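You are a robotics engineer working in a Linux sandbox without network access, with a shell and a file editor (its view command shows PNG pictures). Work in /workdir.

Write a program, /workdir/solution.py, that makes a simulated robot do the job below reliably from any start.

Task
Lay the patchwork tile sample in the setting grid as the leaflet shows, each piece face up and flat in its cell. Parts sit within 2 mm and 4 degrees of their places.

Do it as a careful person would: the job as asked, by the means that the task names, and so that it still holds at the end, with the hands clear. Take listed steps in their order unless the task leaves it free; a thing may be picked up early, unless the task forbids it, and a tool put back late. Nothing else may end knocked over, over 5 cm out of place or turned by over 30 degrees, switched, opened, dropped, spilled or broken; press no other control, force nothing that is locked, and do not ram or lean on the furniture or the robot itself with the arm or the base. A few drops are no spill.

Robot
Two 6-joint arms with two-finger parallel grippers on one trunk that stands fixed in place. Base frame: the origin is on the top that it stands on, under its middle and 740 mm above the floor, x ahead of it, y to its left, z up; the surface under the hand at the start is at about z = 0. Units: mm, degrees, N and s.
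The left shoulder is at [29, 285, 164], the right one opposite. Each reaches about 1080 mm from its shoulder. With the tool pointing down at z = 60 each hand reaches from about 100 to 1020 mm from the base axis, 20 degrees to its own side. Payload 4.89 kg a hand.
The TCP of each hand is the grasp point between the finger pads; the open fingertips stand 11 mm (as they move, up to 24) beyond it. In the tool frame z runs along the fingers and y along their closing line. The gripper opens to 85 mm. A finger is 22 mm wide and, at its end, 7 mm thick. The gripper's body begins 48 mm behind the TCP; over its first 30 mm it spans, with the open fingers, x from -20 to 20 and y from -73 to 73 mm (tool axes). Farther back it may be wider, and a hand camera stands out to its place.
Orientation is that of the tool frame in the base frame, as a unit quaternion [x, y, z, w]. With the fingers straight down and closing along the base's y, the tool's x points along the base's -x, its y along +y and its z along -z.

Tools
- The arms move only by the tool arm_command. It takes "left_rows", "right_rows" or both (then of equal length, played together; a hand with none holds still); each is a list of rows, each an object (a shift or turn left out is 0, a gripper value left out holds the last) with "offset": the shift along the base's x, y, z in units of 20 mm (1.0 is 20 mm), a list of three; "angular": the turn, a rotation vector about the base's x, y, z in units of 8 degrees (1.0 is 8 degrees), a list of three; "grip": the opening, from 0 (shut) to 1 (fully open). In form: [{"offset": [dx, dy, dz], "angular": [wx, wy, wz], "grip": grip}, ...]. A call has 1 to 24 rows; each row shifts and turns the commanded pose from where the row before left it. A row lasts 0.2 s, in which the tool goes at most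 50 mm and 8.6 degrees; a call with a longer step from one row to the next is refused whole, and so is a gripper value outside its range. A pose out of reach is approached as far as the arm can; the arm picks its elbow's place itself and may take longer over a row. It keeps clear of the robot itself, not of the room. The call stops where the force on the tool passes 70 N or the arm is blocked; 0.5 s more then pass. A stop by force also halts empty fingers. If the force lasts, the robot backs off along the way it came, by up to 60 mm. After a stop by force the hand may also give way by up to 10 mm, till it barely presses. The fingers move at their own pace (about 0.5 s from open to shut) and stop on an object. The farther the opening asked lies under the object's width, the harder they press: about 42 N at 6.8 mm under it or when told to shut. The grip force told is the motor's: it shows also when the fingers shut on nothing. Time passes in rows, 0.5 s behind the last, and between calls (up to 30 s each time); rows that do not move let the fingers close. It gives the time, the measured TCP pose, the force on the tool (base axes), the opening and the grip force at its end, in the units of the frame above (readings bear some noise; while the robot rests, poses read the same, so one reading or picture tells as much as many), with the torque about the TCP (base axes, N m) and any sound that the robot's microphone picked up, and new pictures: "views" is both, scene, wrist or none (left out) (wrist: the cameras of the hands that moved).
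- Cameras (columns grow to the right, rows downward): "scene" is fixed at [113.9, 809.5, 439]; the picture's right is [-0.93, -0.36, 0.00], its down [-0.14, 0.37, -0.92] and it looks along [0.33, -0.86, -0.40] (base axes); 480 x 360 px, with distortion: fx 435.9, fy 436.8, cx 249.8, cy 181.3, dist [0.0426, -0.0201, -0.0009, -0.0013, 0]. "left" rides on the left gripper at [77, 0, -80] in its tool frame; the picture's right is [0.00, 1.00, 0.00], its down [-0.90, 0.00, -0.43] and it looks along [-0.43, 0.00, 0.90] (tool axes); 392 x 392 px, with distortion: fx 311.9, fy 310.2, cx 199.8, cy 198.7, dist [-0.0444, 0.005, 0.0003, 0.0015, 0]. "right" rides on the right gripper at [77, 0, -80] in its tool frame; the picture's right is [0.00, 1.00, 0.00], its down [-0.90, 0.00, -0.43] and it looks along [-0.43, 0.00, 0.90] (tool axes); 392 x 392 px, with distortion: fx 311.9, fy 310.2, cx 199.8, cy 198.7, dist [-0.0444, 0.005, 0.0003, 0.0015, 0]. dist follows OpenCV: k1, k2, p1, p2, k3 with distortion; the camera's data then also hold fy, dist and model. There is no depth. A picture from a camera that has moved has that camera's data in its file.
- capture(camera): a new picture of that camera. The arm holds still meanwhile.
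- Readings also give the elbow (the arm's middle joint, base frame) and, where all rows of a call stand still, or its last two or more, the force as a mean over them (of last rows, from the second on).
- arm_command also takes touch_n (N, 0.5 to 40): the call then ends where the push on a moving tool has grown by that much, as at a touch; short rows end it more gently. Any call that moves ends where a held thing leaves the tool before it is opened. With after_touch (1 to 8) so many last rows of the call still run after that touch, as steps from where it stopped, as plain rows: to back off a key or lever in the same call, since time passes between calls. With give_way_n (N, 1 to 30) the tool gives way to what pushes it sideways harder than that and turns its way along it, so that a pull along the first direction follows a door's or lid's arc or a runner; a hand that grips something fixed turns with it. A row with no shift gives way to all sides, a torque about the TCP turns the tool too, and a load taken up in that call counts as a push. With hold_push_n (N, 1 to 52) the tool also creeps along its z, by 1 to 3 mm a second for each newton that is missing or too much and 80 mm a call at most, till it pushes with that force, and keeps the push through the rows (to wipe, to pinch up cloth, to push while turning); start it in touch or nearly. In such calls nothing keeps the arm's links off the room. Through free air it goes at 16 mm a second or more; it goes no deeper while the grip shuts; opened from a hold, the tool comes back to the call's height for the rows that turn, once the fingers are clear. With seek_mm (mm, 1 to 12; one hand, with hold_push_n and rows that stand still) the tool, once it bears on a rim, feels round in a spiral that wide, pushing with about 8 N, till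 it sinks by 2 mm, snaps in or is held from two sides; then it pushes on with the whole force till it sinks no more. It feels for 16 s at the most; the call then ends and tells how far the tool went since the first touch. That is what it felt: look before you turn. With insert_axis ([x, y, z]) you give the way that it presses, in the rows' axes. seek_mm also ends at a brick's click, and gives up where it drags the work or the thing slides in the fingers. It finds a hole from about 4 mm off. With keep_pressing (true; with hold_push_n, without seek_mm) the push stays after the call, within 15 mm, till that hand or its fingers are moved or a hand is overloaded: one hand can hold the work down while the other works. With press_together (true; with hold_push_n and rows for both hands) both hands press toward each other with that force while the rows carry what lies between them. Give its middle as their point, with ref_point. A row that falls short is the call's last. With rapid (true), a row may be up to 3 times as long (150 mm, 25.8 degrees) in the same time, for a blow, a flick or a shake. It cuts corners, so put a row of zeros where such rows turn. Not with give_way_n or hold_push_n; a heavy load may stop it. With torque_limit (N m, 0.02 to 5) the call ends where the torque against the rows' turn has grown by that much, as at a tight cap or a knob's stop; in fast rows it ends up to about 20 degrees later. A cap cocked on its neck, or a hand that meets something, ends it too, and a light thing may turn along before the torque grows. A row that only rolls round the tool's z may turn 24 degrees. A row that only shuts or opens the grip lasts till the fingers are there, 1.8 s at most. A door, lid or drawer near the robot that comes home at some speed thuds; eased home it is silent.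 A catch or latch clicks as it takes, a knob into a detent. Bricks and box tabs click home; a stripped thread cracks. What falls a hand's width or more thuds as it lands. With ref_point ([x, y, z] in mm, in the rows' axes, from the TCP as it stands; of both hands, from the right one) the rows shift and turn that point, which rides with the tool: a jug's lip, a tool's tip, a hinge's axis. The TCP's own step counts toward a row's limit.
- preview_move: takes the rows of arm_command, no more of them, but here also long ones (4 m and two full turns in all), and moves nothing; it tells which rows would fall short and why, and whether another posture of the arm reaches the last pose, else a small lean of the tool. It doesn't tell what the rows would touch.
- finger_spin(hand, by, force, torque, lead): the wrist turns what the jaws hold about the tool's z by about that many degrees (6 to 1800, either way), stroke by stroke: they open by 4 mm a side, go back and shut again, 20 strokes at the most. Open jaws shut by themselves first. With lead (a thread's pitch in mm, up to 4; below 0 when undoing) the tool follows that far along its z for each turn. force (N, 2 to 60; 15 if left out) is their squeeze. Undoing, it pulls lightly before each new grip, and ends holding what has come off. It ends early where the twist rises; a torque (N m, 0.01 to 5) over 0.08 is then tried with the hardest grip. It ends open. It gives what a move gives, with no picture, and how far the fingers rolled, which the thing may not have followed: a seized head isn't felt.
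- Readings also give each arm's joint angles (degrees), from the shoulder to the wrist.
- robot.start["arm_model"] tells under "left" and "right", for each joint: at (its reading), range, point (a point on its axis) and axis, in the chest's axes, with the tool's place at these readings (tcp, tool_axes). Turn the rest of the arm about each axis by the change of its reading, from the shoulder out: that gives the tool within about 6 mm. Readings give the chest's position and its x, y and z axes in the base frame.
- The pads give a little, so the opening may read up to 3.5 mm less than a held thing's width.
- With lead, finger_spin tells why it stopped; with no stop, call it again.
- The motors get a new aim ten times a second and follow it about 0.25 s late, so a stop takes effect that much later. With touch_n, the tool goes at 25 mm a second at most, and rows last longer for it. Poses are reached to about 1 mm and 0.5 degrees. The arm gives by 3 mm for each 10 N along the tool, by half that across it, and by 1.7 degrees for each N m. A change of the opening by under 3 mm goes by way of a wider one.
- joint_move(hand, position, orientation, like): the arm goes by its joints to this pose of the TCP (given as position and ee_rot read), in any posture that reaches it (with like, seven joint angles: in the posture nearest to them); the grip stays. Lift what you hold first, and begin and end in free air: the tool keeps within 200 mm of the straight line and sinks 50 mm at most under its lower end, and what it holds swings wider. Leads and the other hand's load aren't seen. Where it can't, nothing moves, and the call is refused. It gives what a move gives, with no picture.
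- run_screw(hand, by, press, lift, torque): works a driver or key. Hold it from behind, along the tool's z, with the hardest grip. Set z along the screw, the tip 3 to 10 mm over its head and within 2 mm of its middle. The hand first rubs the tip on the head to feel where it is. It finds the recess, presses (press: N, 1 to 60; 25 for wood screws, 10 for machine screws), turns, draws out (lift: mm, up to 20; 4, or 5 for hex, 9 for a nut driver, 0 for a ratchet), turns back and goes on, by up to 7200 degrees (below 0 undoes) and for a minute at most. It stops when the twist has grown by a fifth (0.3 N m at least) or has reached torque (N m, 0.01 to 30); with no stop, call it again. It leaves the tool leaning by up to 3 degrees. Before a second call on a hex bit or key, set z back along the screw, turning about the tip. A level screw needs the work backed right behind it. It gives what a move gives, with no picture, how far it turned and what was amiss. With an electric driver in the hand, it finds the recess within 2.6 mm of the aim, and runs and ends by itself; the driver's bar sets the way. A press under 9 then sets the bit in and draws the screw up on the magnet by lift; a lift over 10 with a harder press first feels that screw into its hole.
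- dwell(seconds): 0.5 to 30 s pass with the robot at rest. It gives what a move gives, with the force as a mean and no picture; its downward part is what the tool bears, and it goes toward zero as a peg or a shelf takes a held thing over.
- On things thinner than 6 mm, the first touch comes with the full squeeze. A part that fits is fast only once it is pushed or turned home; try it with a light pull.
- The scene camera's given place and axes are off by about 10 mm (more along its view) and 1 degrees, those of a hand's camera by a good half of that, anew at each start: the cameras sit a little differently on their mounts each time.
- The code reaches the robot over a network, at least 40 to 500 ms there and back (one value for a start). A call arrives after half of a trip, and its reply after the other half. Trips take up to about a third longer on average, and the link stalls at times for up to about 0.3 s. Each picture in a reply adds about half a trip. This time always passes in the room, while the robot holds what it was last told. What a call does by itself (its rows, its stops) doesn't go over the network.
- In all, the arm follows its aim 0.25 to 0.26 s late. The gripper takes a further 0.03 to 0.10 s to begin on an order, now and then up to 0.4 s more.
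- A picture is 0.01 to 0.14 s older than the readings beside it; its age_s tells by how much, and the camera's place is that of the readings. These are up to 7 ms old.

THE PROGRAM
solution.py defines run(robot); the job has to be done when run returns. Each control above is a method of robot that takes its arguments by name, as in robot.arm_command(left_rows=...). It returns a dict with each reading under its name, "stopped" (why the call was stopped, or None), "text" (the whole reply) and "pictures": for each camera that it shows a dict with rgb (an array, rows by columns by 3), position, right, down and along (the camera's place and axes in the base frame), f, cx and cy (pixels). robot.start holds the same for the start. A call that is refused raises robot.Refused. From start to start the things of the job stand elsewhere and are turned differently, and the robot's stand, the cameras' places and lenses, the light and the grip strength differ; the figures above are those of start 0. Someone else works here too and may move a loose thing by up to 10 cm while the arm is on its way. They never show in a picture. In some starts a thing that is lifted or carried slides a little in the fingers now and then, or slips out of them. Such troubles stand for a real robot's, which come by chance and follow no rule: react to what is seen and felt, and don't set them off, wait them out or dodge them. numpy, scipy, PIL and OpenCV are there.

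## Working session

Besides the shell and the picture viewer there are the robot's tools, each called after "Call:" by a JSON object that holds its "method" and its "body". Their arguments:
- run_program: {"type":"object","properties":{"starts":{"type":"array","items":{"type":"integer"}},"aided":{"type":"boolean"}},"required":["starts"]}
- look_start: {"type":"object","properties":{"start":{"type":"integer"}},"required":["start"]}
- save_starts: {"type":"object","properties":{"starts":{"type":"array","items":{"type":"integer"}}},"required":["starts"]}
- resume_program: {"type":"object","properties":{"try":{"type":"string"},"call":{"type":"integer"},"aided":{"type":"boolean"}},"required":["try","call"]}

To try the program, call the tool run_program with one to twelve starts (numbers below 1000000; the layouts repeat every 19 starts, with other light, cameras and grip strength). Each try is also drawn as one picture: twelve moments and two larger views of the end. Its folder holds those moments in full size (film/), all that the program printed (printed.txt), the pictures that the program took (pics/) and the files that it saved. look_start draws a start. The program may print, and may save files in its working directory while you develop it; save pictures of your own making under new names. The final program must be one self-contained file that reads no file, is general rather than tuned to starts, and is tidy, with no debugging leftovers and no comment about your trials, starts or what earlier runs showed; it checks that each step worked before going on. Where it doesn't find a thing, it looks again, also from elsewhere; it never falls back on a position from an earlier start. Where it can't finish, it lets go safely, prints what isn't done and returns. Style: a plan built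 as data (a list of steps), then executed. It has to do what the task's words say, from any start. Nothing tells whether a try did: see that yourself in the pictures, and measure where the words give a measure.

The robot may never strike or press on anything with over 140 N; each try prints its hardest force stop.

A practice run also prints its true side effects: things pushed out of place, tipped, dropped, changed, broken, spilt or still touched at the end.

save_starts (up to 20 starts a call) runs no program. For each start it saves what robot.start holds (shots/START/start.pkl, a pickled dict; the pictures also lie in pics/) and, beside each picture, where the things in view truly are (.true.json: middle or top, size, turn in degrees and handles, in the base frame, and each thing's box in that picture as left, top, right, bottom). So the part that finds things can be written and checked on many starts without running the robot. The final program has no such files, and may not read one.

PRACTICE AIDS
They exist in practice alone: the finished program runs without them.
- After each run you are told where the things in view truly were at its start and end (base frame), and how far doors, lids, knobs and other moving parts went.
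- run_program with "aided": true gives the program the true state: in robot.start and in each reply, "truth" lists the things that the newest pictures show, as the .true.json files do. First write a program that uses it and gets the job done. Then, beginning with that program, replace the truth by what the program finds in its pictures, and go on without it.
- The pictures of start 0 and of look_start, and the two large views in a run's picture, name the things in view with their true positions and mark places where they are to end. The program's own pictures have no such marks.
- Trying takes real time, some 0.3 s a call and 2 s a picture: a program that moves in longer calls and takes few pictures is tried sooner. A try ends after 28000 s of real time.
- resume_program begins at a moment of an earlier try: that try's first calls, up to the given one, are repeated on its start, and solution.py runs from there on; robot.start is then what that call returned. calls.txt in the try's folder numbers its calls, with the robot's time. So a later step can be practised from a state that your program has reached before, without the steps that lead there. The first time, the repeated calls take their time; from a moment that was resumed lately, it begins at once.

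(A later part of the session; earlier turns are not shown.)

```bash
cd /workdir && cat dev/footer.py dev/stress.py dev/sum.sh dev/build.sh; ls runs/027_start3 runs/027_start7; wc -l runs/027_start3/*.txt
```

```text
# ======== dev instrumentation
import pickle, time, traceback, builtins
np.set_printoptions(precision=1,suppress=True,linewidth=220)
LOG=[]; TXT=[]; TRUTH=[]; NSET=[]; JOB=[]; NCALL=[0]
def say(*a): TXT.append(' '.join(map(str,a)))
def print(*a):
    say('!!',*a,'#',NCALL[0])
    if a[0].split(':')[0] in [s.place for s in PLAN]: NSET.append(a[0])
    else: builtins.print(*[x[:70] for x in a])
def _wrap(cls,name,after):
    f=getattr(cls,name)
    def g(self,*a,**k):
        r=f(self,*a,**k); after(self,r,*a,**k); return r
    setattr(cls,name,g)
def _kind(t): return {'border':'strip'}.get(t['name'].split()[0],t['name'].split()[0])
def _err(kind,pose):
    c=[t for t in TRUTH if _kind(t)==kind and 'centre' in t]
    if not c: return ''
    t=min(c,key=lambda t:np.linalg.norm(np.array(t['centre'])[:2]-pose[:2]))
    mid=pose[:3]-7*axes_of(pose[3:])[:,2]
    return 'err '+str(np.r_[mid-t['centre'],wrap(pose[3]-t['yaw'],90)] if 'yaw' in t else mid-t['centre'])+(f' TILT {t["tilt"]}' if t.get('tilt',0)>2 else '')
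def _look(self,v,**k):
    v.n=len(LOG); LOG.append(dict(cam=self.name,pic=v.picture,mount=self.mount.copy(),wood=self.wood,opening=v.opening,pose=self.pose.copy(),truth=list(TRUTH),tag=[f.name for f in traceback.extract_stack()[-5:-2]]))
_wrap(Arm,'look',_look)
def _play(self,r,poses,opening=None,**k):
    if not r and k.get('touch_n')==4: say('  touched',poses[-1],self.pose,str(self.stopped)[:150])
    if not r and 'touch_n' not in k: say('  astray',self.name,poses[-1],self.pose,str(self.stopped)[:70])
    if 'hold_push_n' in k: say('  stir',poses[0],self.pose)
_wrap(Arm,'play',_play)
_wrap(Job,'__init__',lambda s,r,rb:JOB.append(s))
_wrap(Job,'calibrate',lambda s,r:say('cal',s.arm.name,s.arm.mount,s.arm.bias,np.round(s.bench.grid,2).tolist()))
_wrap(Job,'survey',lambda s,r:(say('leaflet',s.bench.leaflet,len(s.bench.loose),[(p.kind,*map(int,p.pose[:4]),round(float(p.certainty),1)) for p in s.bench.loose]),LOG.append(dict(tag=['bare'],bare=s.bench.bare.copy()))))
_wrap(Job,'choose_grip',lambda s,r,p,b:say(' grip',p.kind,s.arm.name,r[0].pose,'turn',r[0].turn,'shift',r[0].shift,'open',round(r[0].opening),'sq',r[0].square,'room',round(r[0].room),'cost',round(r[0].cost,1),'legs',len(r[1]),'#',NCALL[0]))
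_wrap(Job,'take',lambda s,r,p,b:say(' took',p.pose,round(float(p.certainty),2),'w',s.arm.opening,_err(p.kind,p.pose)))
_wrap(Job,'put_down',lambda s,r,*a:say(' set down',s.bench.loose[-1].pose,'tool',s.arm.aim[3:],'doubt',s.bench.loose[-1].doubtful))
def _study(s,r,p):
    say(' study',p.kind,r,p.pose,round(float(p.certainty),2),'pic',len(LOG)-1,_err(p.kind,p.pose))
    for l in LOG[-3:]:
        if 'study' in l['tag']: l['fit']=(p.kind,p.pose.copy(),'study')
_wrap(Job,'study',_study)
_wrap(Job,'drag',lambda s,r,p,sh:say(' drag',p.kind,sh))
_fg=follow_grid
def follow_grid(a,g,b):
    r=_fg(a,g,b); say(' grid pic',b.n,np.round(r[0]-g,2).tolist(),round(r[1],2)); return r
_wrap(Job,'touch',lambda s,r,p,*a:say(' touch',p.kind,r and round(r,1)))
_wrap(Job,'inspect',lambda s,r:say('INSPECT',[x.place for x in r]))
_wrap(Bench,'changes',lambda s,r,a,v,k:say('  changes pic',v.n,[(*map(int,p.pose[:4]),round(float(p.certainty),1)) for p in r]))
_wrap(Bench,'strangers',lambda s,r,v,*a:say('  strangers pic',v.n,[(*map(int,p.pose),round(float(p.certainty),1)) for p in r]))
_wrap(Job,'feel_top',lambda s,r,*a:say(' top',round(r,2)))
_wrap(Job,'lay',lambda s,r,st:say('LAID',st.place,'t',round(time.time()-T0),'#',NCALL[0]))
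_cert=certainty
def certainty(view,kind,pose,**k):
    r=_cert(view,kind,pose,**k); who=traceback.extract_stack(limit=2)[0].name
    if who in('confirm','put_in','seat'):
        say('   ',who,'pic',view.n,pose,round(float(r),2),*(('inhand',(pose[:3]-view.tool_place)@view.tool_axes) if who=='put_in' else ()),_err(kind,pose))
        LOG[view.n]['fit']=(kind,pose.copy(),who)
    return r
class _Spy:
    def __init__(self,r): self.r=r; self.start=r.start; self.Refused=r.Refused
    def __getattr__(self,n):
        def f(**k):
            NCALL[0]+=1
            r=getattr(self.r,n)(**k)
            if n=='capture': TRUTH[:]=r.get('truth') or []
            return r
        return f
def _verdict():
    j=JOB[0]
    if not TRUTH or j.bench.grid is None: return
    ALL=[]
    try:
        for dy in (-70,70):
            j.travel(camera_at(np.r_[j.bench.grid[:2]+[0,dy],215],0,CAMERA_SLANT),opening=85); j.arm.look(); ALL+=TRUTH
        j.park()
    except Setback: return
    bad=[];worst=np.zeros(3)
    for st in PLAN:
        c=j.bench.cell(st); T=[t for t in ALL if _kind(t)==st.kind and 'centre' in t]
        t=min(T,key=lambda t:np.linalg.norm(np.array(t['centre'])[:2]-c[:2]),default=None)
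        e=np.array([np.linalg.norm(np.array(t['centre'])[:2]-c[:2]),abs(t['centre'][2]-25),abs(wrap(t.get('yaw',0),90))+t.get('tilt',0)]) if t else np.full(3,99.)
        if (e>[1.9,0.6,3.5]).any(): bad.append((st.place,e))
        else: worst=np.maximum(worst,e)
    builtins.print('VERDICT',len(bad),'bad',[b[0] for b in bad[:2]],'worst',worst); say('VERDICT',bad,worst)
_run=run
def run(robot):
    global T0
    T0=time.time()
    try: _run(_Spy(robot)); _verdict()
    except Exception: say(traceback.format_exc()); raise
    finally:
        builtins.print(len(NSET),'setbacks')
        pickle.dump(LOG,open('log.pkl','wb')); open('trace.txt','w').write('\n'.join(TXT)+'\n')

RNG=np.random.default_rng(int(time.time()*1000)%2**32); NDROP=[0]
_move=Job.move
def _smove(self,*poses,**k):
    who=traceback.extract_stack(limit=2)[0].name; arm=self.arm
    if not(self.hold and who=='put_in' and NDROP[0]<MAXDROP and RNG.random()<PDROP[self.hold.kind if self.hold.kind not in FACES else 'tile']): return _move(self,*poses,**k)
    NDROP[0]+=1; start=arm.pose; path=along(np.vstack([arm.aim,*poses]),20,4); g=self.bench.gap_to_grid(path)
    wild=RNG.random()<PWILD
    w=np.where(g>60,1.0,.001) if wild else np.exp(-((g-5)/25)**2)+.25
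    i=RNG.choice(len(path),p=w/w.sum()); _move(self,*path[1:i+1:2],path[i]); width=self.hold.width
    if wild:
        ang=(0,RNG.choice([-45,45])) if self.hold.kind=='strip' else (RNG.uniform(50,80),0)
        self.travel(np.r_[arm.aim[:2],RNG.uniform(90,130),arm.aim[3],ang])
    hold,self.hold=self.hold,None
    arm.play(np.vstack([arm.aim,*path[i+1:i+7:2]]) if not wild else arm.aim[None].copy(),width+25); arm.go(raised(arm.aim,25)); arm.grip(width-5)
    self.hold=hold; say('DROPPED',hold.kind,'wild' if wild else '',path[i][:2]); self.check_hold(start)
Job.move=_smove
MAXDROP,PWILD,PDROP=6,.2,dict(tile=.08,strip=.4,corner=.6)

_wrap(Bench,'face_side',lambda s,r,p,q:(p.kind not in FACES and axes_of(q[3:])[2,2]<.25) and say(' study-side',q[3:],'->',r[3:],'prior tilt',round(p.tilt)))
#!/bin/bash
# condensed trace: only steps with trouble
python3 - "$@" <<'P'
import sys,re
for run in sys.argv[1:]:
    print('=====',run); block=[]
    for ln in open(f'/workdir/runs/{run}/trace.txt'):
        ln=re.sub(r' +',' ',ln.rstrip()).replace('[ ','[').replace(' ]',']')
        block.append(ln)
        if ln.startswith(('LAID','VERDICT','INSPECT')):
            n=sum(l.startswith('!!') for l in block); d=sum(l.startswith('DROPPED') for l in block)
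            m=sum(l.startswith((' stir',' touch ',' study')) for l in block)
            if n>d or m>3*d+1 or ln.startswith('VERD') or ln.startswith('INSPECT [\''):
                for l in block:
                    if l.startswith((' confirm',' put_in',' top',' grid pic','cal','leaflet',' took')) or l.endswith('[]'): continue
                    l=re.sub(r'(-?\d+)\.\d*',r'\1',l) if l.startswith((' grip',' study',' set',' stir',' touched',' seat',' astray')) else l
                    print(l[:125])
            block=[]
    for l in block: print(l[:125])
P
#!/bin/bash
cd /workdir; cat src/a_base.py src/a2_find.py src/b_arm.py src/c_bench.py src/d_job.py > solution.py
[ "$1" = dev ] && cat dev/footer.py >> solution.py
python3 -m py_compile solution.py && wc -l solution.py
runs/027_start3:
calls.txt
film
film.png
log.pkl
pics
printed.txt
solution.py
trace.txt

runs/027_start7:
calls.txt
film
film.png
log.pkl
pics
printed.txt
solution.py
trace.txt
 1284 runs/027_start3/calls.txt
    2 runs/027_start3/printed.txt
  334 runs/027_start3/trace.txt
 1620 total
```

```bash
cd /workdir && for s in 3 7 10 13 14 17; do echo == $s; grep -n -E "set down|DROPPED| study |grip .*sq False|study-side" runs/027_start$s/trace.txt | sed -E 's/ +/ /g; s/\[ /[/g; s/ \]/]/g' | cut -c1-150 | head -70; done | head -190
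```

```text
== 3
4: grip star left [140.2 282. 27.6 -91.5 30. 0.] turn -90 shift 0 open 63 sq False room 132 cost 14.5 legs 1 # 91
8: set down [170.7 -9.1 17. 88.4 0. 0.] tool [-91.6 30. 0.1] doubt False
14:DROPPED star [209.3 -7.8]
18: study star True [193.5 -12. 14.4 80.5 0.3 0.] 1.73 pic 37 err [-0.5 -0. 0.4 0.5]
22: study star True [104.6 9.4 14.6 75.5 0.8 0.1] 1.74 pic 41 err [-0.4 -0.7 0.6 0.5]
49: study diamond True [383.2 121.6 30.4 63.1 5. 20.] 1.41 pic 56 err [-0.2 -0.9 0.8 0.1] TILT 21
52: study diamond True [383.6 121.1 30.1 62.5 4.2 19.6] 1.41 pic 59 err [-0.7 -0.2 0.5 -0.5] TILT 20
53: grip diamond left [383.6 121.1 39.2 -27.5 0. 0.] turn -90 shift 0 open 65 sq False room 196 cost 10.9 legs 1 # 271
55: set down [423. 199.6 17. 152.9 0. 0.] tool [-27.1 -19.7 0.1] doubt False
117:DROPPED strip [438.8 -57.8]
121: study strip True [445.4 -59. 34.4 90.4 2.5 -0.] 1.46 pic 95 err [-0.6 0.6 0.4 0.4]
143:DROPPED strip [371.2 -207.8]
147: study-side [0.1 0.5 -83.5] -> [0.1 0.5 -83.5] prior tilt 0
148: study strip True [367.5 -156.4 59.3 0.1 0.5 -83.5] 1.33 pic 109 err [-6.5 26.6 46.5 2.1] TILT 90
151: study strip True [351.9 -149.6 29.2 1.3 5.8 -3.7] 1.28 pic 112 err [-22.8 39.9 10.2 3.3] TILT 90
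157: study-side [-179.4 0. 81.] -> [-179.4 0. -99.] prior tilt 0
158: study strip True [373.7 -194.9 11.5 -179.4 0. -99.] 0.99 pic 117 err [-0.4 2. 0.6 2.6] TILT 90
161: study-side [-179.7 0.3 81.1] -> [-179.7 0.3 -98.9] prior tilt 99
162: study strip True [373.2 -194.8 11.9 -179.7 0.3 -98.9] 0.99 pic 120 err [-0.8 2.1 1. -0.7] TILT 90
168: study-side [-179.6 0.2 -89.5] -> [-179.6 0.2 -89.5] prior tilt 99
169: study strip True [248. -196.3 12.4 -179.6 0.2 -89.5] 0.99 pic 124 err [-0. -0.3 0.3 -0.6] TILT 90
170: grip strip right [187.9 -189.7 36. 0.4 0. 0.] turn 180 shift 60 open 27 sq False room 25 cost 13.6 legs 1 # 653
172: set down [165.5 -116.2 21.7 90.2 0. -45.4] tool [-89.9 -0.1 -44.9] doubt True
174: study-side [90.3 0. -89.2] -> [90.3 0. -89.2] prior tilt 45
175: study strip True [151.8 -116.2 12. 90.3 0. -89.2] 1.0 pic 128 err [-0.2 -0.2 -0.1 0.3] TILT 90
176: grip strip right [159. -116.2 35.7 90.3 0. 0.] turn 0 shift 0 open 27 sq False room 43 cost 10.9 legs 1 # 684
178: set down [156.8 -116.6 21.2 89.7 0. -45.1] tool [89.8 0.1 44.8] doubt True
180: study-side [89.7 0.2 -88.7] -> [89.7 0.2 -88.7] prior tilt 45
181: study strip True [145.7 -116.8 12.4 89.7 0.2 -88.7] 1.0 pic 132 err [-0.3 0.2 0.3 -0.3] TILT 90
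182: grip strip right [153. -116.8 36.1 89.7 0. 0.] turn 0 shift 0 open 28 sq False room 49 cost 11.0 legs 1 # 710
184: set down [166.7 -110.1 21.9 89.9 0.5 -45.1] tool [89.6 0.1 44.9] doubt True
186: study-side [89.8 0.3 -88.9] -> [89.8 0.3 -88.9] prior tilt 45
187: study strip True [156. -109.3 12.9 89.8 0.3 -88.9] 1.0 pic 136 err [-0. -0.4 0.8 -0.2] TILT 90
188: grip strip right [163.2 -109.3 36.6 89.8 0. 0.] turn 0 shift 0 open 27 sq False room 39 cost 10.9 legs 1 # 736
190: set down [166.1 -108.4 22.5 89.9 0.2 -45.1] tool [89.7 -0.1 44.8] doubt True
192: study-side [89.2 0.4 -89.4] -> [89.2 0.4 -89.4] prior tilt 45
193: study strip True [156.4 -108.1 12.5 89.2 0.4 -89.4] 1.0 pic 140 err [-0.6 -0.2 0.4 0.2] TILT 90
194: grip strip right [163.6 -108.1 36.3 89.2 0. 0.] turn 0 shift 0 open 27 sq False room 39 cost 10.8 legs 1 # 763
196: set down [166.6 -108.1 21.6 89.9 0.3 -45.2] tool [89.5 -0. 44.7] doubt True
198: study-side [89.8 0.1 -89.5] -> [89.8 0.1 -89.5] prior tilt 45
199: study strip True [156.3 -107.8 12.5 89.8 0.1 -89.5] 1.0 pic 144 err [-0.7 0.2 0.4 -0.2] TILT 90
200: grip strip right [163.3 -107.8 36.3 89.8 0. 0.] turn 0 shift 0 open 27 sq False room 39 cost 10.8 legs 1 # 789
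202: set down [166.2 -107.8 20.2 89.8 0.2 -45.1] tool [89.8 -0.2 45.] doubt True
204: study strip True [180.9 -108.4 14.2 89.4 0. -0.4] 1.0 pic 148 err [0. -0.4 0.2 0.4] TILT 180
217:DROPPED strip [284.8 -126.4]
221: study-side [-0. 0.1 -87.9] -> [-0. 0.1 -87.9] prior tilt 0
222: study strip True [384.4 -152.5 40.5 -0. 0.1 -87.9] 1.38 pic 159 err [34.4 -9.5 15.2 -0.] TILT 180
225: study strip True [247.6 -92.4 32. 89.6 2.8 -60.8] 1.36 pic 162 err [-30.3 32.4 -10.4 18.6]
228: study strip False [284.3 -125.3 45.6 70.8 0. 0.] 1.31 pic 165 err [0.3 -0.3 -0.4 0.8]
248: grip corner right [156.5 -289.6 31. 44.4 20. 0.] turn 0 shift 0 open 37 sq False room 111 cost 13.0 legs 2 # 978
252: set down [190.2 -180.6 17. 134.4 0. 0.] tool [44.4 20.1 0.1] doubt False
259:DROPPED corner [307.7 -166.5]
263: study corner True [326.2 -197. 13.6 5.2 -0.1 -0.1] 1.89 pic 183 err [0.2 -0. -0.4 0.2] TILT 180
271:DROPPED corner [366.2 -181.7]
275: study corner False [309.5 -107.5 54. -0.8 0. 0.] 1.15 pic 190 err [-47.5 87.5 35. -6.8] TILT 90
281: study-side [185.3 0.1 -89.3] -> [185.3 0.1 -89.3] prior tilt 0
282: study corner True [357.2 -202. 12.7 185.3 0.1 -89.3] 0.57 pic 195 err [-0.5 -0. 0.6 -0.7] TILT 90
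285: study-side [187. 1.8 89.5] -> [187. 1.8 -90.5] prior tilt 89
286: study corner True [357.6 -201.8 12.1 187. 1.8 -90.5] 0.57 pic 198 err [-0.2 0.2 0.1 1.] TILT 90
287: grip corner right [356.8 -198.5 36. 97. 0. 0.] turn -90 shift 3.5 open 38 sq False room 3 cost 13.7 legs 1 # 1108
289: set down [169.2 -128.4 18.2 157. -0. -30.5] tool [67. 60. 0.] doubt True
291: study corner True [170.9 -123.3 13.9 158. 0.9 -0.8] 1.0 pic 202 err [0.1 -0.3 -0.1 0.] TILT 180
301: grip corner right [251.3 -387.5 31.1 27.4 20. 0.] turn 0 shift 0 open 37 sq False room 14 cost 13.2 legs 2 # 1168
305: set down [295.8 -262.6 17. 26.9 0. 0.] tool [26.9 20.1 0.2] doubt False
316: grip corner right [249.4 -447.7 31.2 -29. 20. 0.] turn -90 shift 0 open 37 sq False room 47 cost 12.8 legs 2 # 1215
321: set down [305.6 -252.1 17. 60. 0. 0.] tool [-30. 20.3 -0.1] doubt False
== 7
49:DROPPED wheel wild [407.1 30.7]
53: study wheel True [382.5 48.9 20.2 59.7 -0.6 -1.] 1.76 pic 55 err [-0.3 -0.1 0.2 -0.3]
68:DROPPED flower [291.6 -32.3]
75: study flower True [282.3 -15.3 28.6 -180.3 -0. 47.8] 0.76 pic 68 err [0.3 0.5 0.9 -0.3] TILT 48
78: study flower True [282.5 -14.9 28.1 -180. -0.3 47.] 0.76 pic 71 err [0.5 0. 0.4 -0.] TILT 47
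79: grip flower left [282.6 -37. 50.7 -90. 0. 0.] turn 90 shift 0 open 63 sq False room 196 cost 10.7 legs 1 # 326
81: set down [170.3 -81.2 17. -150. 0. 0.] tool [-60. 45. -0.1] doubt False
111:DROPPED strip [406.7 -267.1]
116: study strip True [408.6 -265.8 37. 35.1 0.4 3.3] 1.6 pic 92 err [0.3 0.5 -0. 0.1]
131:DROPPED strip wild [379.6 -348.4]
135: study strip False [374.8 -511.6 40.3 0.1 -0.6 12.3] 1.05 pic 103 err [-7.1 9.9 20.4 0.1]
141: study strip True [380.9 -316.8 21.3 179.5 -0. 75.4] 0.69 pic 108 err [-0.1 0.4 0.5 -0.5] TILT 75
144: study-side [179.6 -0.3 75.7] -> [179.6 -0.3 75.7] prior tilt 75
145: study strip True [381.2 -316.8 20.5 179.6 -0.3 75.7] 0.69 pic 111 err [0.2 0.4 -0.2 -0.4] TILT 75
146: grip strip right [381.2 -326.6 42.3 -0.4 0. 0.] turn -180 shift 0 open 32 sq False room 68 cost 13.1 legs 1 # 568
148: set down [158.6 -34.9 21. -90.2 -0.2 44.6] tool [89.8 0.1 45.2] doubt True
150: study strip True [174.4 -35. 14. -90.6 -0.1 0.] 1.0 pic 115 err [0.4 0. 0. 0.4]
180:DROPPED corner [187.5 -162.]
184: study corner True [189.3 -161.2 13.9 85.1 -1.7 0.4] 1.61 pic 134 err [0.3 -0. -0.1 0.1]
196: grip corner right [201.9 -389.2 30.4 1.7 30. 0.] turn 0 shift 0 open 37 sq False room 83 cost 14.2 legs 2 # 741
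200: set down [189. -117.3 17. 0.8 0. 0.] tool [0.6 30. -0.3] doubt False
220: grip corner right [182.7 -493.4 30. -20.9 30. 0.] turn -90 shift 0 open 37 sq False room 125 cost 14.4 legs 2 # 813
224: set down [188.7 -117.2 17. 158.4 0. 0.] tool [-21.4 30.1 0.3] doubt False
231:DROPPED corner [248.7 -234.3]
235: study corner False [301.4 -196.4 56.3 0.1 -0.1 2.4] 1.09 pic 159 err [44.4 -137.1 24.3 1.1]
238: study corner False [302.3 -217.5 53.3 -0.8 -3.8 -5.] 1.06 pic 162 err [-143.3 31.9 21.3 -0.8]
242: study corner False [255.1 -64.7 44. 0.6 0. 0.] 1.86 pic 166 err [-1.9 -5.7 12. 1.6]
245: study-side [17.5 12.2 -88.8] -> [17.5 12.2 -88.8] prior tilt 12
246: study corner True [251.7 -243.4 33.3 17.5 12.2 -88.8] 1.19 pic 169 err [-3.3 -191.1 8.2 18.5]
249: study-side [-163.5 -11.9 89.8] -> [-163.5 -11.9 89.8] prior tilt 89
250: study corner True [252.1 -243.4 32.9 -163.5 -11.9 89.8] 1.19 pic 172 err [-3. -191.1 7.8 17.5]
251: grip corner right [256.4 -249.4 56.4 16.5 0. 0.] turn 180 shift 0 open 27 sq False room 196 cost 10.1 legs 1 # 934
253: set down [167.6 -95.2 23.3 -124.8 -8.7 44.5] tool [46.5 0.1 44.8] doubt True
255: study-side [56.9 -0.1 89.7] -> [56.9 -0.1 -90.3] prior tilt 45
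256: study corner True [157.1 -91.7 11.8 56.9 -0.1 -90.3] 1.0 pic 176 err [-94.1 -36.5 -13.2 -32.1]
257: grip corner right [162.9 -95.5 35.7 56.9 0. 0.] turn 0 shift 0 open 27 sq False room 38 cost 10.2 legs 1 # 960
259: set down [166. -96.2 25.2 57. 0. -45.2] tool [56.9 0. 44.8] doubt True
261: study-side [56.7 -0.4 -89.9] -> [56.7 -0.4 -89.9] prior tilt 45
262: study corner True [159.4 -91.3 11.6 56.7 -0.4 -89.9] 1.0 pic 180 err [-91.8 -36.1 -13.4 -32.3]
263: grip corner right [165.2 -95.2 35.5 56.7 0. 0.] turn 0 shift 0 open 27 sq False room 37 cost 10.1 legs 1 # 986
265: set down [167.3 -95.6 25.5 56.2 -0.4 -45.] tool [56.6 -0. 45.] doubt True
267: study-side [-124.8 0.9 89.7] -> [-124.8 0.9 89.7] prior tilt 45
268: study corner True [162.3 -89.2 12.2 -124.8 0.9 89.7] 1.0 pic 184 err [-88.9 -34.2 -12.8 -33.8]
269: grip corner right [168. -93.4 36.1 55.2 0. 0.] turn 180 shift 0 open 27 sq False room 33 cost 10.2 legs 1 # 1012
271: set down [166.2 -96.6 24.9 -125.6 0.6 45.1] tool [55.1 0. 44.8] doubt True
273: study-side [55.7 -0.8 -89.6] -> [55.7 -0.8 -89.6] prior tilt 45
274: study corner True [158.3 -91.2 12. 55.7 -0.8 -89.6] 1.0 pic 188 err [-92.9 -36.1 -13.1 -33.3]
275: grip corner right [164.1 -95.3 35.8 55.7 0. 0.] turn 0 shift 0 open 27 sq False room 37 cost 10.2 legs 1 # 1038
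277: set down [167.8 -96.5 25.1 55.2 -0.6 -45.] tool [55.8 -0. 44.9] doubt True
279: study-side [-123.2 1. -89.9] -> [-123.2 1. 90.1] prior tilt 45
280: study corner True [161.5 -92.5 11.7 -123.2 1. 90.1] 1.0 pic 192 err [-89.6 -37.3 -13.3 -32.2]
281: grip corner right [167.2 -96.5 35.6 56.8 0. 0.] turn 180 shift 0 open 27 sq False room 34 cost 10.2 legs 1 # 1064
283: set down [166.9 -96.3 25.5 -124.1 0.9 45.1] tool [56.7 -0.2 44.9] doubt True
285: study-side [57.3 -0.3 89.8] -> [57.3 -0.3 -90.2] prior tilt 45
286: study corner True [159.4 -92.9 11.8 57.3 -0.3 -90.2] 1.0 pic 196 err [-91.7 -37.7 -13.2 -31.7]
287: grip corner right [165.3 -96.7 35.7 57.3 0. 0.] turn 0 shift 0 open 27 sq False room 36 cost 10.2 legs 1 # 1090
289: set down [166.8 -97.1 25.5 57.1 -0.3 -45.1] tool [57.4 0.1 44.8] doubt True
291: study-side [70.9 -0.5 -89.9] -> [70.9 -0.5 -89.9] prior tilt 45
292: study corner True [157.3 -91.9 11.8 70.9 -0.5 -89.9] 1.0 pic 200 err [-93.1 -35.2 -13.3 -18.1]
293: grip corner right [163.9 -94.3 35.6 70.9 0. 0.] turn 0 shift 0 open 27 sq False room 38 cost 10.4 legs 1 # 1116
295: set down [166.1 -98. 26.6 70.4 -0.6 -45.1] tool [70.9 -0.1 44.9] doubt True
297: study-side [55.5 0.1 -89.8] -> [55.5 0.1 -89.8] prior tilt 45
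298: study corner True [154. -92.9 11.9 55.5 0.1 -89.8] 1.0 pic 204 err [-97.3 -37.9 -13.1 -33.5]
299: grip corner right [159.8 -96.9 35.7 55.5 0. 0.] turn 0 shift 0 open 27 sq False room 42 cost 10.1 legs 1 # 1142
301: set down [166.6 -95.7 24.8 55.4 -0.1 -45.1] tool [55.5 -0. 44.8] doubt True
303: study-side [-126.3 -0. 89.7] -> [-126.3 -0. 89.7] prior tilt 45
304: study corner True [161. -89.4 11.6 -126.3 -0. 89.7] 1.0 pic 208 err [-90.3 -34.5 -13.4 -35.3]
305: grip corner right [166.7 -93.6 35.4 53.7 0. 0.] turn 180 shift 0 open 27 sq False room 35 cost 10.1 legs 1 # 1168
307: set down [167.3 -96.1 25. -126.4 0.1 44.9] tool [53.7 -0.1 44.9] doubt True
309: study-side [69.1 -0.7 89.8] -> [69.1 -0.7 -90.2] prior tilt 45
== 10
24:DROPPED diamond [400. -170.]
28: study diamond True [400.2 -170.9 45.7 11.8 -0.2 0.4] 1.76 pic 42 err [0.2 0.2 -0.3 -0.2]
107:DROPPED strip [376.5 -362.2]
111: study strip True [377. -363. 19.5 0.4 0. 1.7] 1.57 pic 85 err [-0. 0.2 -0.5 0.4]
135:DROPPED corner [306.9 -253.7]
139: study corner True [305.7 -253.5 45.4 27.7 -0.7 2.1] 2.05 pic 100 err [-0.3 -0.2 -0.6 0.7]
151: grip corner right [170.8 -356. 31.2 25. 30. 0.] turn 0 shift 0 open 37 sq False room 68 cost 14.2 legs 2 # 564
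155: set down [187.9 -180.2 17. 24. 0. 0.] tool [24. 29.9 0.1] doubt False
162:DROPPED corner wild [407.7 -240.]
166: study corner True [408.8 -239.2 45.4 -175.5 -2.7 -1.3] 1.94 pic 114 err [-0.6 -0. -0.6 0.5]
174:DROPPED corner wild [445.5 -249.9]
178: study corner True [444.9 -250.2 32.2 0.3 2.4 5.1] 2.01 pic 121 err [-0.4 0.4 0.3 0.3]
181: study corner True [444.7 -250.1 31.8 -0.4 1.9 4.] 2.01 pic 124 err [-0.6 0.4 -0.1 -0.4]
185: grip corner right [191.1 -466.1 30.9 -29.9 30. 0.] turn -90 shift 0 open 37 sq False room 145 cost 14.2 legs 2 # 675
189: set down [189.8 -180. 17. 147.8 0. 0.] tool [-32.2 30.1 0.1] doubt False
196:DROPPED corner [210.5 -140.2]
201: study corner False [297.5 -215. 54.2 -1.6 -0.8 -4.] 1.04 pic 136 err [89.6 -63.5 35.2 4.4] TILT 90
206: study-side [-75.4 0.4 -89.5] -> [-75.4 0.4 90.5] prior tilt 0
207: study corner True [201.4 -154.2 12. -75.4 0.4 90.5] 0.85 pic 140 err [0.2 -0.4 0.1 20.6] TILT 90
210: study-side [103.6 -0. 89.6] -> [103.6 -0. -90.4] prior tilt 91
211: study corner True [201.3 -153.9 12. 103.6 -0. -90.4] 0.85 pic 143 err [0.1 -0.3 0. -0.4] TILT 90
212: grip corner right [208. -152.3 35.9 -1.4 0. 0.] turn -105 shift 0 open 40 sq False room 4 cost 13.1 legs 1 # 767
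214: set down [149.7 -161.8 30.4 88.6 -0.2 -30.5] tool [-1.4 60. 0.1] doubt True
216: study corner True [159.8 -159.7 13.8 69.7 -0.9 -0.1] 1.0 pic 147 err [-0.1 0.4 -0.2 0.7]
226: grip corner right [157.5 -570.4 30.4 -83.3 30. 0.] turn -90 shift 0 open 37 sq False room 83 cost 13.9 legs 6 # 824
230: set down [324.2 -342.2 17. 94. 0. 0.] tool [-85.8 30.2 0.3] doubt False
== 13
80:DROPPED strip [407.5 -287.]
84: study strip True [344.5 -245.6 28.1 -0.1 0.9 -37.6] 1.47 pic 70 err [-69.6 46.2 11.5 0.9] TILT 26
87: study strip True [352.4 -245.3 27.7 -0.3 -2.5 -36.] 1.29 pic 73 err [-61.4 46.5 11. 0.7] TILT 26
93: study strip True [414.1 -292.8 17.7 179.3 -0. 29.2] 0.92 pic 78 err [0.1 -0.2 0.6 0.3] TILT 26
96: study strip True [414.2 -292.7 17.6 179.2 0. 29.9] 0.92 pic 81 err [0.2 -0.2 0.6 0.2] TILT 26
102: study strip True [417.5 -295.3 17. 178. -0.6 14.8] 0.92 pic 85 err [-0.7 -1.1 -0.7 -0.] TILT 14
108: study strip True [417.4 -297.2 14.2 177.6 -0.2 -1.] 1.72 pic 90 err [-0.6 -0. 0.2 0.6]
116: study strip True [430. -297.4 14. 177.5 0. -1.8] 1.72 pic 94 err [-0.9 -0.2 0. 0.5]
117: grip strip right [490. -300.1 26. -2.5 0. 0.] turn -180 shift -60 open 37 sq False room 4 cost 13.4 legs 2 # 461
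122: set down [341.9 -351.2 17. -180. 0. 0.] tool [0. 0.3 0.2] doubt False
128:DROPPED strip [382.2 -267.9]
132: study strip True [382.7 -295.8 33.1 28.7 -8.1 13.5] 1.69 pic 104 err [-0.2 0.1 0.3 -2.3] TILT 16
135: study strip True [382.9 -295.9 33.2 28.6 -8.3 13.7] 1.69 pic 107 err [-0. 0.1 0.5 -2.4] TILT 16
136: grip strip right [382.9 -295.9 45.1 28.6 0. 0.] turn 0 shift 0 open 40 sq False room 31 cost 13.3 legs 1 # 525
139: set down [342.7 -351.4 17. -0.3 0. 0.] tool [-0.3 10. -0.] doubt False
153:DROPPED strip [372.3 -156.2]
157: study strip True [372.7 -156.8 45.5 -1.1 -0.4 5.8] 1.64 pic 119 err [-0.2 0.9 -0.4 -0.1]
160: study strip True [372.8 -157. 45.5 -1. -0.3 6.4] 1.64 pic 122 err [-0.2 0.8 -0.4 0.]
161: grip strip right [372.8 -157. 57.4 -1. 0. 0.] turn 0 shift 0 open 38 sq False room 196 cost 11.7 legs 1 # 610
163: set down [188.8 -153.2 17. -89.9 0. 0.] tool [-89.9 -0.1 -0.1] doubt False
189: grip corner right [183.9 -289.3 29.1 88.2 20. 0.] turn 90 shift 0 open 37 sq False room 13 cost 13.5 legs 2 # 703
193: set down [189.1 -179.8 17. -2.7 0. 0.] tool [87.3 19.9 0.2] doubt False
204: grip corner right [271.8 -407.3 30.4 -37.3 20. 0.] turn -90 shift 0 open 37 sq False room 97 cost 12.5 legs 2 # 756
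208: set down [323.7 -341.6 17. 141.3 0. 0.] tool [-38.7 20. 0.1] doubt False
```

```bash
cd /workdir && sed -n 955,990p runs/027_start7/calls.txt | cut -c1-220; sed -n 255,264p runs/027_start7/trace.txt | cut -c1-200; grep -n "HAND\b" -A8 src/a_base.py | head -40; grep -n "def finger_reach" -A5 src/a_base.py
```

```text
955 1821.5 s arm_command
956 1821.9 s capture
957 1822.3 s preview_move
958 1826.6 s arm_command
959 1826.9 s capture
960 1834.4 s preview_move
961 1839.4 s arm_command
962 1842.0 s arm_command
963 1843.2 s arm_command
964 1845.2 s arm_command
965 1845.8 s preview_move
966 1849.2 s arm_command
967 1851.1 s arm_command
968 1852.3 s arm_command
969 1853.5 s arm_command
970 1855.3 s arm_command
971 1856.5 s arm_command
972 1856.8 s preview_move
973 1858.8 s arm_command
974 1859.2 s preview_move
975 1864.0 s arm_command
976 1864.3 s capture
977 1866.5 s preview_move
978 1869.8 s arm_command
979 1870.1 s capture
980 1870.5 s preview_move
981 1874.8 s arm_command
982 1875.1 s capture
983 1875.5 s preview_move
984 1879.8 s arm_command
985 1880.1 s capture
986 1887.8 s preview_move
987 1892.8 s arm_command
988 1895.4 s arm_command
989 1896.6 s arm_command
990 1898.6 s arm_command
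 study-side [56.9 -0.1 89.7] -> [ 56.9  -0.1 -90.3] prior tilt 45
 study corner True [157.1 -91.7  11.8  56.9  -0.1 -90.3] 1.0 pic 176 err [-94.1 -36.5 -13.2 -32.1]
 grip corner right [162.9 -95.5  35.7  56.9   0.    0. ] turn 0 shift 0 open 27 sq False room 38 cost 10.2 legs 1 # 960
 took [157.1 -91.7  11.8  56.9  -0.1 -90.3] 1.0 w 14.1 err [-94.1 -36.5 -13.2 -32.1]
 set down [166.  -96.2  25.2  57.    0.  -45.2] tool [56.9  0.  44.8] doubt True
 grid pic 177 [1.67, -0.17, -0.38] 0.75
 study-side [ 56.7  -0.4 -89.9] -> [ 56.7  -0.4 -89.9] prior tilt 45
 study corner True [159.4 -91.3  11.6  56.7  -0.4 -89.9] 1.0 pic 180 err [-91.8 -36.1 -13.4 -32.3]
 grip corner right [165.2 -95.2  35.5  56.7   0.    0. ] turn 0 shift 0 open 27 sq False room 37 cost 10.1 legs 1 # 986
 took [159.4 -91.3  11.6  56.7  -0.4 -89.9] 1.0 w 13.9 err [-91.8 -36.1 -13.4 -32.3]
62:HAND = np.array([(0, 42, 0, 20), (0, -42, 0, 20), (0, 50, -45, 25), (0, -50, -45, 25), (0, 0, -80, 45),
63-                 (0, 0, -130, 47), (0, 0, -185, 48), (0, 0, -242, 60), (77, 0, -92, 32)], float)
64-# The rail on the wall: its distance behind the middle of the grid, its height and its radius.
65-RAIL = (384.0, 235.0, 10.0)
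66-CARRY_HEIGHT, TRAVEL_HEIGHT = 68.0, 90.0
67-GRIP_DEPTH, SQUEEZE = 12.0, 5.0
68-PATIENCE = 10
69-
70-
99:def finger_reach(opening):
100-    """How far the fingertips stand beyond the TCP."""
101-    return np.interp(opening, [0, 24, 40, 50, 60, 70, 85], [23.8, 23.9, 22.5, 21.1, 19.2, 16.5, 10.8])
102-
103-
104-def lattice(xs, ys):
```

```bash
cd /workdir && grep -n "" runs/027_start17/trace.txt | sed -E 's/ +/ /g; s/\[ /[/g; s/ \]/]/g' | awk -F: '$1>95 && $1<215' | grep -v -E "grid pic| top " | cut -c1-160
```

```text
97: grip flower left [252. 215.6 26.1 -16.4 0. 0.] turn -180 shift 0 open 63 sq True room 54 cost 0.0 legs 1 # 424
98: confirm pic 80 [251.7 215.5 20.2 164. 0. 0.] 1.75 err [-0.3 -0.5 0.2 -0.]
99: confirm pic 81 [251.9 215.5 20.4 163.9 0. 0.] 1.68 err [-0.1 -0.5 0.4 -0.1]
100: took [252.1 215.4 20. 163.9 0. 0.] 1.68 w 50.1 err [0.1 -0.6 0. -0.1]
101: put_in pic 82 [246.5 48.9 51.4 -0. 0.9 -0.] 1.63 inhand [-1. -0.1 12.9] err [0.4 -0.1 0.4 -0.]
102: seat pic 83 [245.4 49.2 32.6 -0. 0. 0.] 1.72 err [-0.6 0.2 0.6 -0.]
104:LAID near row, left t 952 # 445
105: grip wheel left [402.1 278. 28.5 -2.7 0. 0.] turn 0 shift 0 open 63 sq True room 117 cost 0.0 legs 2 # 446
106: confirm pic 84 [402.4 278.4 21.2 -2.6 0. 0.] 1.75 err [-0.6 -0.6 1.2 0.4]
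107: confirm pic 85 [402.5 278.4 20.7 -2.6 0. 0.] 1.72 err [-0.5 -0.6 0.7 0.4]
108: took [402.8 278.5 20. -2.5 0. 0.] 1.72 w 49.8 err [-0.2 -0.5 0. 0.5]
109: put_in pic 86 [245.6 -4.8 56.2 -90.1 -0.1 -0.1] 1.64 inhand [-0.1 -0. 8.7] err [-0.5 0.2 0.2 -0.1]
110: seat pic 87 [245.5 -5.1 32.3 0.1 0. 0.] 1.77 err [-0.5 -0.1 0.3 0.1]
112:LAID near row, middle t 990 # 466
113: grip star left [300. 367. 29.8 2.1 10. 0.] turn 0 shift 0 open 63 sq True room 47 cost 1.5 legs 2 # 473
114: confirm pic 88 [299.5 366.7 20.6 2.1 0. 0.] 1.75 err [-0.5 -0.3 0.6 0.1]
115: confirm pic 89 [299.5 366.7 20.9 2.1 0. 0.] 1.72 err [-0.5 -0.3 0.9 0.1]
116: took [299.7 366.8 20. 2.1 0. 0.] 1.72 w 49.9 err [-0.3 -0.2 0. 0.1]
117: put_in pic 90 [246.9 -58.7 55.3 -89.8 -0.9 -0.] 1.57 inhand [-0.9 -0.1 9.7] err [-0.1 0.2 0.3 0.2]
118: seat pic 91 [246.3 -59.4 32.2 0.1 0. 0.] 1.74 err [0.3 -0.4 0.2 0.1]
120:LAID near row, right t 1035 # 495
121: grip strip right [331.6 -199.8 30.1 -0.1 0. 0.] turn 0 shift 0 open 37 sq True room 18 cost 0.3 legs 1 # 498
122: confirm pic 92 [331.8 -199.8 19.6 -0.1 0. 0.] 1.43 err [-0.2 -0.8 -0.4 -0.1]
123: confirm pic 93 [331.8 -199.4 19.8 0. 0. 0.] 1.38 err [-0.2 -0.4 -0.2 0.]
124: took [331.8 -199.4 20. 0. 0. 0.] 1.38 w 23.9 err [-0.2 -0.4 0. 0.]
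125: put_in pic 94 [395.5 11.4 56. 89.8 0.2 -0.] 1.34 inhand [0.6 0.1 11.2] err [-0.5 -0.7 1. -0.2]
126: seat pic 95 [395. -5. 32.1 90. 0. 0.] 1.55 err [-0. -0. 0.1 -0.]
128:LAID far border t 1087 # 520
129: grip strip right [331.9 -257.4 30.2 0.2 0. 0.] turn 0 shift 0 open 37 sq True room 20 cost 0.1 legs 2 # 521
130: confirm pic 96 [331.6 -256.6 19.8 0. 0. 0.] 1.43 err [-0.4 0.4 -0.2 0.]
131: confirm pic 97 [331.8 -256.5 19.7 0.1 0. 0.] 1.38 err [-0.2 0.5 -0.3 0.1]
132: took [331.8 -256.5 20. 0.1 0. 0.] 1.38 w 23.9 err [-0.2 0.5 -0. 0.1]
133: put_in pic 98 [316. 89.1 53.2 0.2 0.1 -0.] 1.3 inhand [-0.2 0.4 13.5] err [0. 0.1 -1.8 0.2]
134: seat pic 99 [300.5 91. 31.5 0.3 0. 0.] 1.41 err [0.5 1. -0.5 0.3]
136:LAID left border t 1148 # 548
137: grip strip right [285.8 -319. 29.1 1.9 0. 0.] turn 0 shift 0 open 37 sq True room 76 cost 0.2 legs 2 # 549
138: confirm pic 100 [286.4 -317.3 19.5 1.9 0. 0.] 1.45 err [-0.6 -0.3 -0.5 -0.1]
139: confirm pic 101 [286.5 -317.2 20.2 1.9 0. 0.] 1.37 err [-0.5 -0.2 0.2 -0.1]
140: took [286.6 -317.2 20. 1.9 0. 0.] 1.37 w 24.0 err [-0.4 -0.2 0. -0.1]
141: put_in pic 102 [315.7 -101.4 55.2 0.2 0.5 -0.] 1.33 inhand [0.1 0.1 11.3] err [-0.4 -0.4 0.2 0.2]
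142: seat pic 103 [300.2 -99.7 32.2 -0.2 0. 0.] 1.47 err [0.2 0.3 0.2 -0.2]
144:LAID right border t 1196 # 572
145: grip strip right [390.8 -441.8 26.7 1.5 0. 0.] turn 0 shift 0 open 37 sq True room 25 cost 0.5 legs 2 # 573
146: confirm pic 104 [390.8 -441.2 13. 1.3 0. 0.] 1.4 err [-0.2 -0.2 -1. 0.3]
147: confirm pic 105 [390.8 -441.1 14. 1.5 0. 0.] 1.37 err [-0.2 -0.1 -0. 0.5]
148: took [390.8 -441.1 14. 1.5 0. 0.] 1.37 w 24.0 err [-0.2 -0.1 0. 0.5]
149:DROPPED strip [272.3 -152.1]
150:!! near border: the strip piece slipped from the fingers # 585
152: strangers pic 107 [(277, -151, 31, 43, 0, 0, 1.5)]
153: study strip True [309.7 -117.7 45.7 45.1 -10.7 8.9] 1.47 pic 110 err [9.9 -16. 13.9 -44.9]
155: touch strip 1.7
156: study strip False [309.7 -117.7 45.7 45.1 -10.7 8.9] 1.47 pic 113 err [9.9 -16. 13.9 -44.9]
157: grip strip right [309.7 -117.7 57.6 45.1 0. 0.] turn 0 shift 0 open 37 sq True room 196 cost 0.2 legs 1 # 615
158: confirm pic 114 [310.7 -117.3 39.9 44.7 -2.9 6.2] 0.03 err [10.4 -16.5 8. 44.7]
159:!! near border: the strip piece is not where it was # 617
161: strangers pic 116 [(274, -153, 20, 45, 0, 0, 1.6), (283, -144, 43, 44, 0, 0, 1.2), (279, -148, 33, 45, 0, 0, 1.0)]
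162: study strip True [309.6 -118.1 45.5 45.1 -11. 8.4] 1.55 pic 119 err [9.8 -16.4 13.7 -44.9]
164: touch strip 2.0
165: study strip False [309.6 -118.1 45.5 45.1 -11. 8.4] 1.55 pic 122 err [9.8 -16.4 13.7 -44.9]
166: grip strip right [309.6 -118.1 57.4 45.1 0. 0.] turn 0 shift 0 open 37 sq True room 196 cost 0.2 legs 1 # 647
167: confirm pic 123 [310.6 -117.7 40.2 44.7 -2.6 5.8] 0.06 err [10.3 -17. 8.3 44.7]
168:!! near border: the strip piece is not where it was # 649
170: strangers pic 125 [(274, -153, 20, 45, 0, 0, 1.5), (283, -144, 43, 44, 0, 0, 1.2), (280, -147, 36, 45, 0, 0, 0.9)]
171: study strip True [310. -118. 45.3 45.1 -10.1 9.4] 1.54 pic 128 err [10. -16.3 13.5 -44.9]
173: touch strip 2.2
174: study strip False [310. -118. 45.3 45.1 -10.1 9.4] 1.54 pic 131 err [10. -16.3 13.5 -44.9]
175: grip strip right [310. -118. 57.2 45.1 0. 0.] turn 0 shift 0 open 37 sq True room 196 cost 0.2 legs 1 # 679
176: confirm pic 132 [310.9 -117.6 40.9 44.7 -2.6 9.9] 0.08 err [10.3 -16.5 9. 44.7]
177:!! near border: the strip piece is not where it was # 681
179: strangers pic 134 [(273, -154, 20, 45, 0, 0, 1.5), (275, -153, 29, 45, -4, 8, 1.5), (283, -144, 43, 44, 0, 0, 1.3)]
180: study strip True [309.4 -118.3 45.4 44.9 -10.9 7.3] 1.54 pic 137 err [9.7 -16.7 13.6 44.9]
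182: touch strip 1.8
183: study strip False [309.4 -118.3 45.4 44.9 -10.9 7.3] 1.54 pic 140 err [9.7 -16.7 13.6 44.9]
184: grip strip right [309.4 -118.3 57.3 44.9 0. 0.] turn 0 shift 0 open 37 sq True room 196 cost 0.2 legs 1 # 711
185: confirm pic 141 [309.3 -116.5 41.5 46.2 -3.9 -10.8] 0.05 err [10.6 -17.1 9.6 -43.8]
186:!! near border: the strip piece is not where it was # 713
188: strangers pic 143 [(273, -153, 20, 46, 0, 0, 1.5), (283, -143, 43, 45, 0, 0, 1.3), (280, -147, 35, 46, 0, 0, 1.0)]
189: study strip True [308.5 -118. 45.3 45.9 -10.5 9.6] 1.54 pic 146 err [8.5 -16.2 13.6 -44.1]
191: touch strip 2.1
192: study strip False [308.5 -118. 45.3 45.9 -10.5 9.6] 1.54 pic 149 err [8.5 -16.2 13.6 -44.1]
193: grip strip right [308.5 -118. 57.2 45.9 0. 0.] turn 0 shift 0 open 37 sq True room 196 cost 0.3 legs 1 # 743
194: confirm pic 150 [304.5 -110.6 44.1 48.9 5.9 -1.7] 0.19 err [4.2 -11.3 12.2 -41.1]
195:!! near border: the strip piece is not where it was # 745
197: strangers pic 152 [(271, -150, 21, 51, 0, 0, 1.5), (276, -144, 38, 51, -1, 12, 1.0), (276, -144, 37, 51, 0, 0, 1.0)]
198: study strip False [271.1 -151. 21.6 51.4 0. 0.] 1.54 pic 155 err [1.1 0. -14.4 -1.6] TILT 14
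200: touch strip 17.8
201: grip strip right [249.2 -178.3 33.5 51.4 0. 0.] turn 0 shift -35 open 37 sq False room 22 cost 12.2 legs 2 # 766
202: confirm pic 156 [270.9 -152.7 27.7 51.1 -18.6 4.5] 1.32 err [1.8 0.4 -7.9 -1.9] TILT 14
203: confirm pic 157 [270.9 -151.7 32.5 50.8 -12.9 4.4] 1.28 err [1.5 0.9 -3.3 -2.2] TILT 14
204: took [270.9 -151.7 32.5 50.8 -12.9 4.4] 1.28 w 25.5 err [1.5 0.9 -3.3 -2.2] TILT 14
205: set down [279. 188.9 17. 0.2 0. 0.] tool [0.2 14.9 0.1] doubt False
207: grip strip left [279. 188.9 28.9 0.2 0. 0.] turn 0 shift 0 open 37 sq True room 42 cost 0.4 legs 1 # 786
208: confirm pic 159 [278. 189.2 18.6 0.2 0. 0.] 1.64 err [-1. 0.2 -1.4 0.2]
209: confirm pic 160 [278.1 189.1 19.4 0.2 0. 0.] 1.55 err [-0.9 0.1 -0.6 0.2]
210: took [277.9 189.1 20. 0.2 0. 0.] 1.55 w 23.9 err [-1.1 0.1 -0. 0.2]
211: put_in pic 161 [205.4 -22.3 50.2 -90.6 -1. -0.] 1.68 inhand [-0.9 0.4 17.2] err [0.4 0.6 -4.8 -0.6]
212: seat pic 162 [204.6 -4.8 30.9 90.2 0. 0.] 1.55 err [-0.4 0.2 -1.1 0.2]
214:LAID near border t 2098 # 808
```

```bash
cd /workdir && export OMP_NUM_THREADS=1 OPENBLAS_NUM_THREADS=1 && sed -n 1,135p src/a_base.py && cat dev/ed.py
```

```text
"""Lays the patchwork tile sample in the setting grid, in the order of the leaflet.

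Lengths are in mm and angles in degrees, in the base frame. The pose of a box is
[x, y, z, yaw, pitch, roll] of the middle of its top face.
"""
from collections import namedtuple
from dataclasses import dataclass, field
from functools import cache

import cv2
import numpy as np
from scipy.optimize import least_squares
from scipy.spatial.transform import Rotation

# The leaflet's steps. A cell is the middle of a piece's place in the grid, x away from the robot and y to its
# left; turn is the direction of a strip's length.
Step = namedtuple('Step', 'place kind cell turn')
PLAN = [
    Step('far row, left', 'star', (54, 54), 0),
    Step('far row, middle', 'flower', (54, 0), 0),
    Step('far row, right', 'diamond', (54, -54), 0),
    Step('middle row, left', 'diamond', (0, 54), 0),
    Step('centre', 'scroll', (0, 0), 0),
    Step('middle row, right', 'wheel', (0, -54), 0),
    Step('near row, left', 'flower', (-54, 54), 0),
    Step('near row, middle', 'wheel', (-54, 0), 0),
    Step('near row, right', 'star', (-54, -54), 0),
    Step('far border', 'strip', (95, 0), 90),
    Step('left border', 'strip', (0, 95), 0),
    Step('right border', 'strip', (0, -95), 0),
    Step('near border', 'strip', (-95, 0), 90),
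    Step('far left corner', 'corner', (95, 95), 0),
    Step('far right corner', 'corner', (95, -95), 0),
    Step('near left corner', 'corner', (-95, 95), 0),
    Step('near right corner', 'corner', (-95, -95), 0),
]

# Grey levels of one eighth of each tile's face, whose pattern has the symmetry of a square.
PATTERNS = {
    'star': '445535899997322368999971148999987127999986269999766999865998753765412120011126',
    'flower': '778999986447458898667783458668899236589999355777893255557378864887556788875210',
    'diamond': '566887202789678861037898985004888973016888631378874468886788865887558656557789',
    'scroll': '864432367764422123677423221246434342122258653213694345458555535233212110120422',
    'wheel': '223259975456002798643330376443333243334577234689984789986888864557864787665322',
}
THICKNESS = 14.0
SIZES = {**dict.fromkeys(PATTERNS, (50.0, 50.0, THICKNESS)),
         'strip': (158.0, 24.0, THICKNESS), 'corner': (24.0, 24.0, THICKNESS)}
TRAY_FLOOR, GRID_FLOOR, GRID_TOP = 6.0, 18.0, 23.0
GRID_INNER, GRID_OUTER = 108.0, 125.0
LAID_TOP, LOOSE_TOP = GRID_FLOOR + THICKNESS, TRAY_FLOOR / 2 + THICKNESS
LEAFLET_WIDTH, LEAFLET_HEIGHT, LEAFLET_DEPTH, LEAFLET_SLANT = 420.0, 265.0, 195.0, np.radians(27)

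UP = np.array([0.0, 0.0, 1.0])
TOOL_DOWN = np.diag([-1.0, 1.0, -1.0])
CAMERA_SLANT = 25.5
CAMERA_IN_TOOL = np.array([77.0, 0.0, -80.0])
CAMERA_AXES = Rotation.from_euler('YZ', [-CAMERA_SLANT, 90], degrees=True).as_matrix()
FULL_OPENING = 85.0
WRIST_LENGTH, WRIST_OFFSET = 242.0, 134.0
# Balls (x, y, z, radius) in the tool frame that enclose the hand, its camera and the wrist.
HAND = np.array([(0, 42, 0, 20), (0, -42, 0, 20), (0, 50, -45, 25), (0, -50, -45, 25), (0, 0, -80, 45),
                 (0, 0, -130, 47), (0, 0, -185, 48), (0, 0, -242, 60), (77, 0, -92, 32)], float)
# The rail on the wall: its distance behind the middle of the grid, its height and its radius.
RAIL = (384.0, 235.0, 10.0)
CARRY_HEIGHT, TRAVEL_HEIGHT = 68.0, 90.0
GRIP_DEPTH, SQUEEZE = 12.0, 5.0
PATIENCE = 10


class Setback(Exception):
    """A move or a check did not work out; the step may be tried again."""


# ------------------------------------------------------------------ geometry

def axes_of(angles):
    return Rotation.from_euler('ZYX', angles, degrees=True).as_matrix()


def angles_of(axes):
    return Rotation.from_matrix(axes).as_euler('ZYX', degrees=True)


def turn_z(yaw):
    cos, sin = np.cos(np.radians(yaw)), np.sin(np.radians(yaw))
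    return np.array([[cos, -sin, 0.0], [sin, cos, 0.0], [0.0, 0.0, 1.0]])


def tool_axes(yaw, lean=0.0, roll=0.0):
    """Fingers down, turned by yaw; a lean above 0 points them back, under the camera."""
    return axes_of([yaw, lean, roll]) @ TOOL_DOWN


def wrap(angle, period=360.0):
    return (angle + period / 2) % period - period / 2


def finger_reach(opening):
    """How far the fingertips stand beyond the TCP."""
    return np.interp(opening, [0, 24, 40, 50, 60, 70, 85], [23.8, 23.9, 22.5, 21.1, 19.2, 16.5, 10.8])


def lattice(xs, ys):
    x, y = np.meshgrid(xs, ys, indexing='ij')
    return np.stack([x, y, 0 * x], -1)


def search(score, start, spread, rounds, count=140):
    """Cross-entropy search for the vector near start that scores best."""
    random = np.random.default_rng(0)
    mean, cover = np.zeros(len(start)), np.eye(len(start))
    for _ in range(rounds):
        trials = random.multivariate_normal(mean, cover, count)
        elite = trials[np.argsort(-score(start + trials * spread))[:count // 7]]
        mean, cover = elite.mean(0), 0.75 * np.cov(elite.T) + 0.25 * cover
    best = start + mean * spread
    return best, float(score(best[None])[0])


# ------------------------------------------------------------------ pictures

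def sample(image, uv):
    flat = np.asarray(uv, np.float32).reshape(-1, 2)
    count = len(flat)
    flat = np.resize(flat, (-(-count // 1024), 1024, 2))
    out = cv2.remap(image, flat, None, cv2.INTER_LINEAR, borderMode=cv2.BORDER_CONSTANT)
    return out.reshape((-1,) + image.shape[2:])[:count].reshape(uv.shape[:-1] + image.shape[2:])


class View:
    """A picture of a hand camera; mount holds the shift and turn that correct its given pose."""

    def __init__(self, picture, mount, opening=FULL_OPENING, wood=None):
        self.picture, self.opening, self.wood = picture, opening, wood
def sub(f,a,b):
    f='src/'+f+'.py'; s=open(f).read(); assert s.count(a)==1,(f,a,s.count(a)); open(f,'w').write(s.replace(a,b))
def between(f,a,z,b):
    f='src/'+f+'.py'; s=open(f).read(); i=s.index(a); j=s.index(z,i+1); open(f,'w').write(s[:i]+b+s[j:])
```

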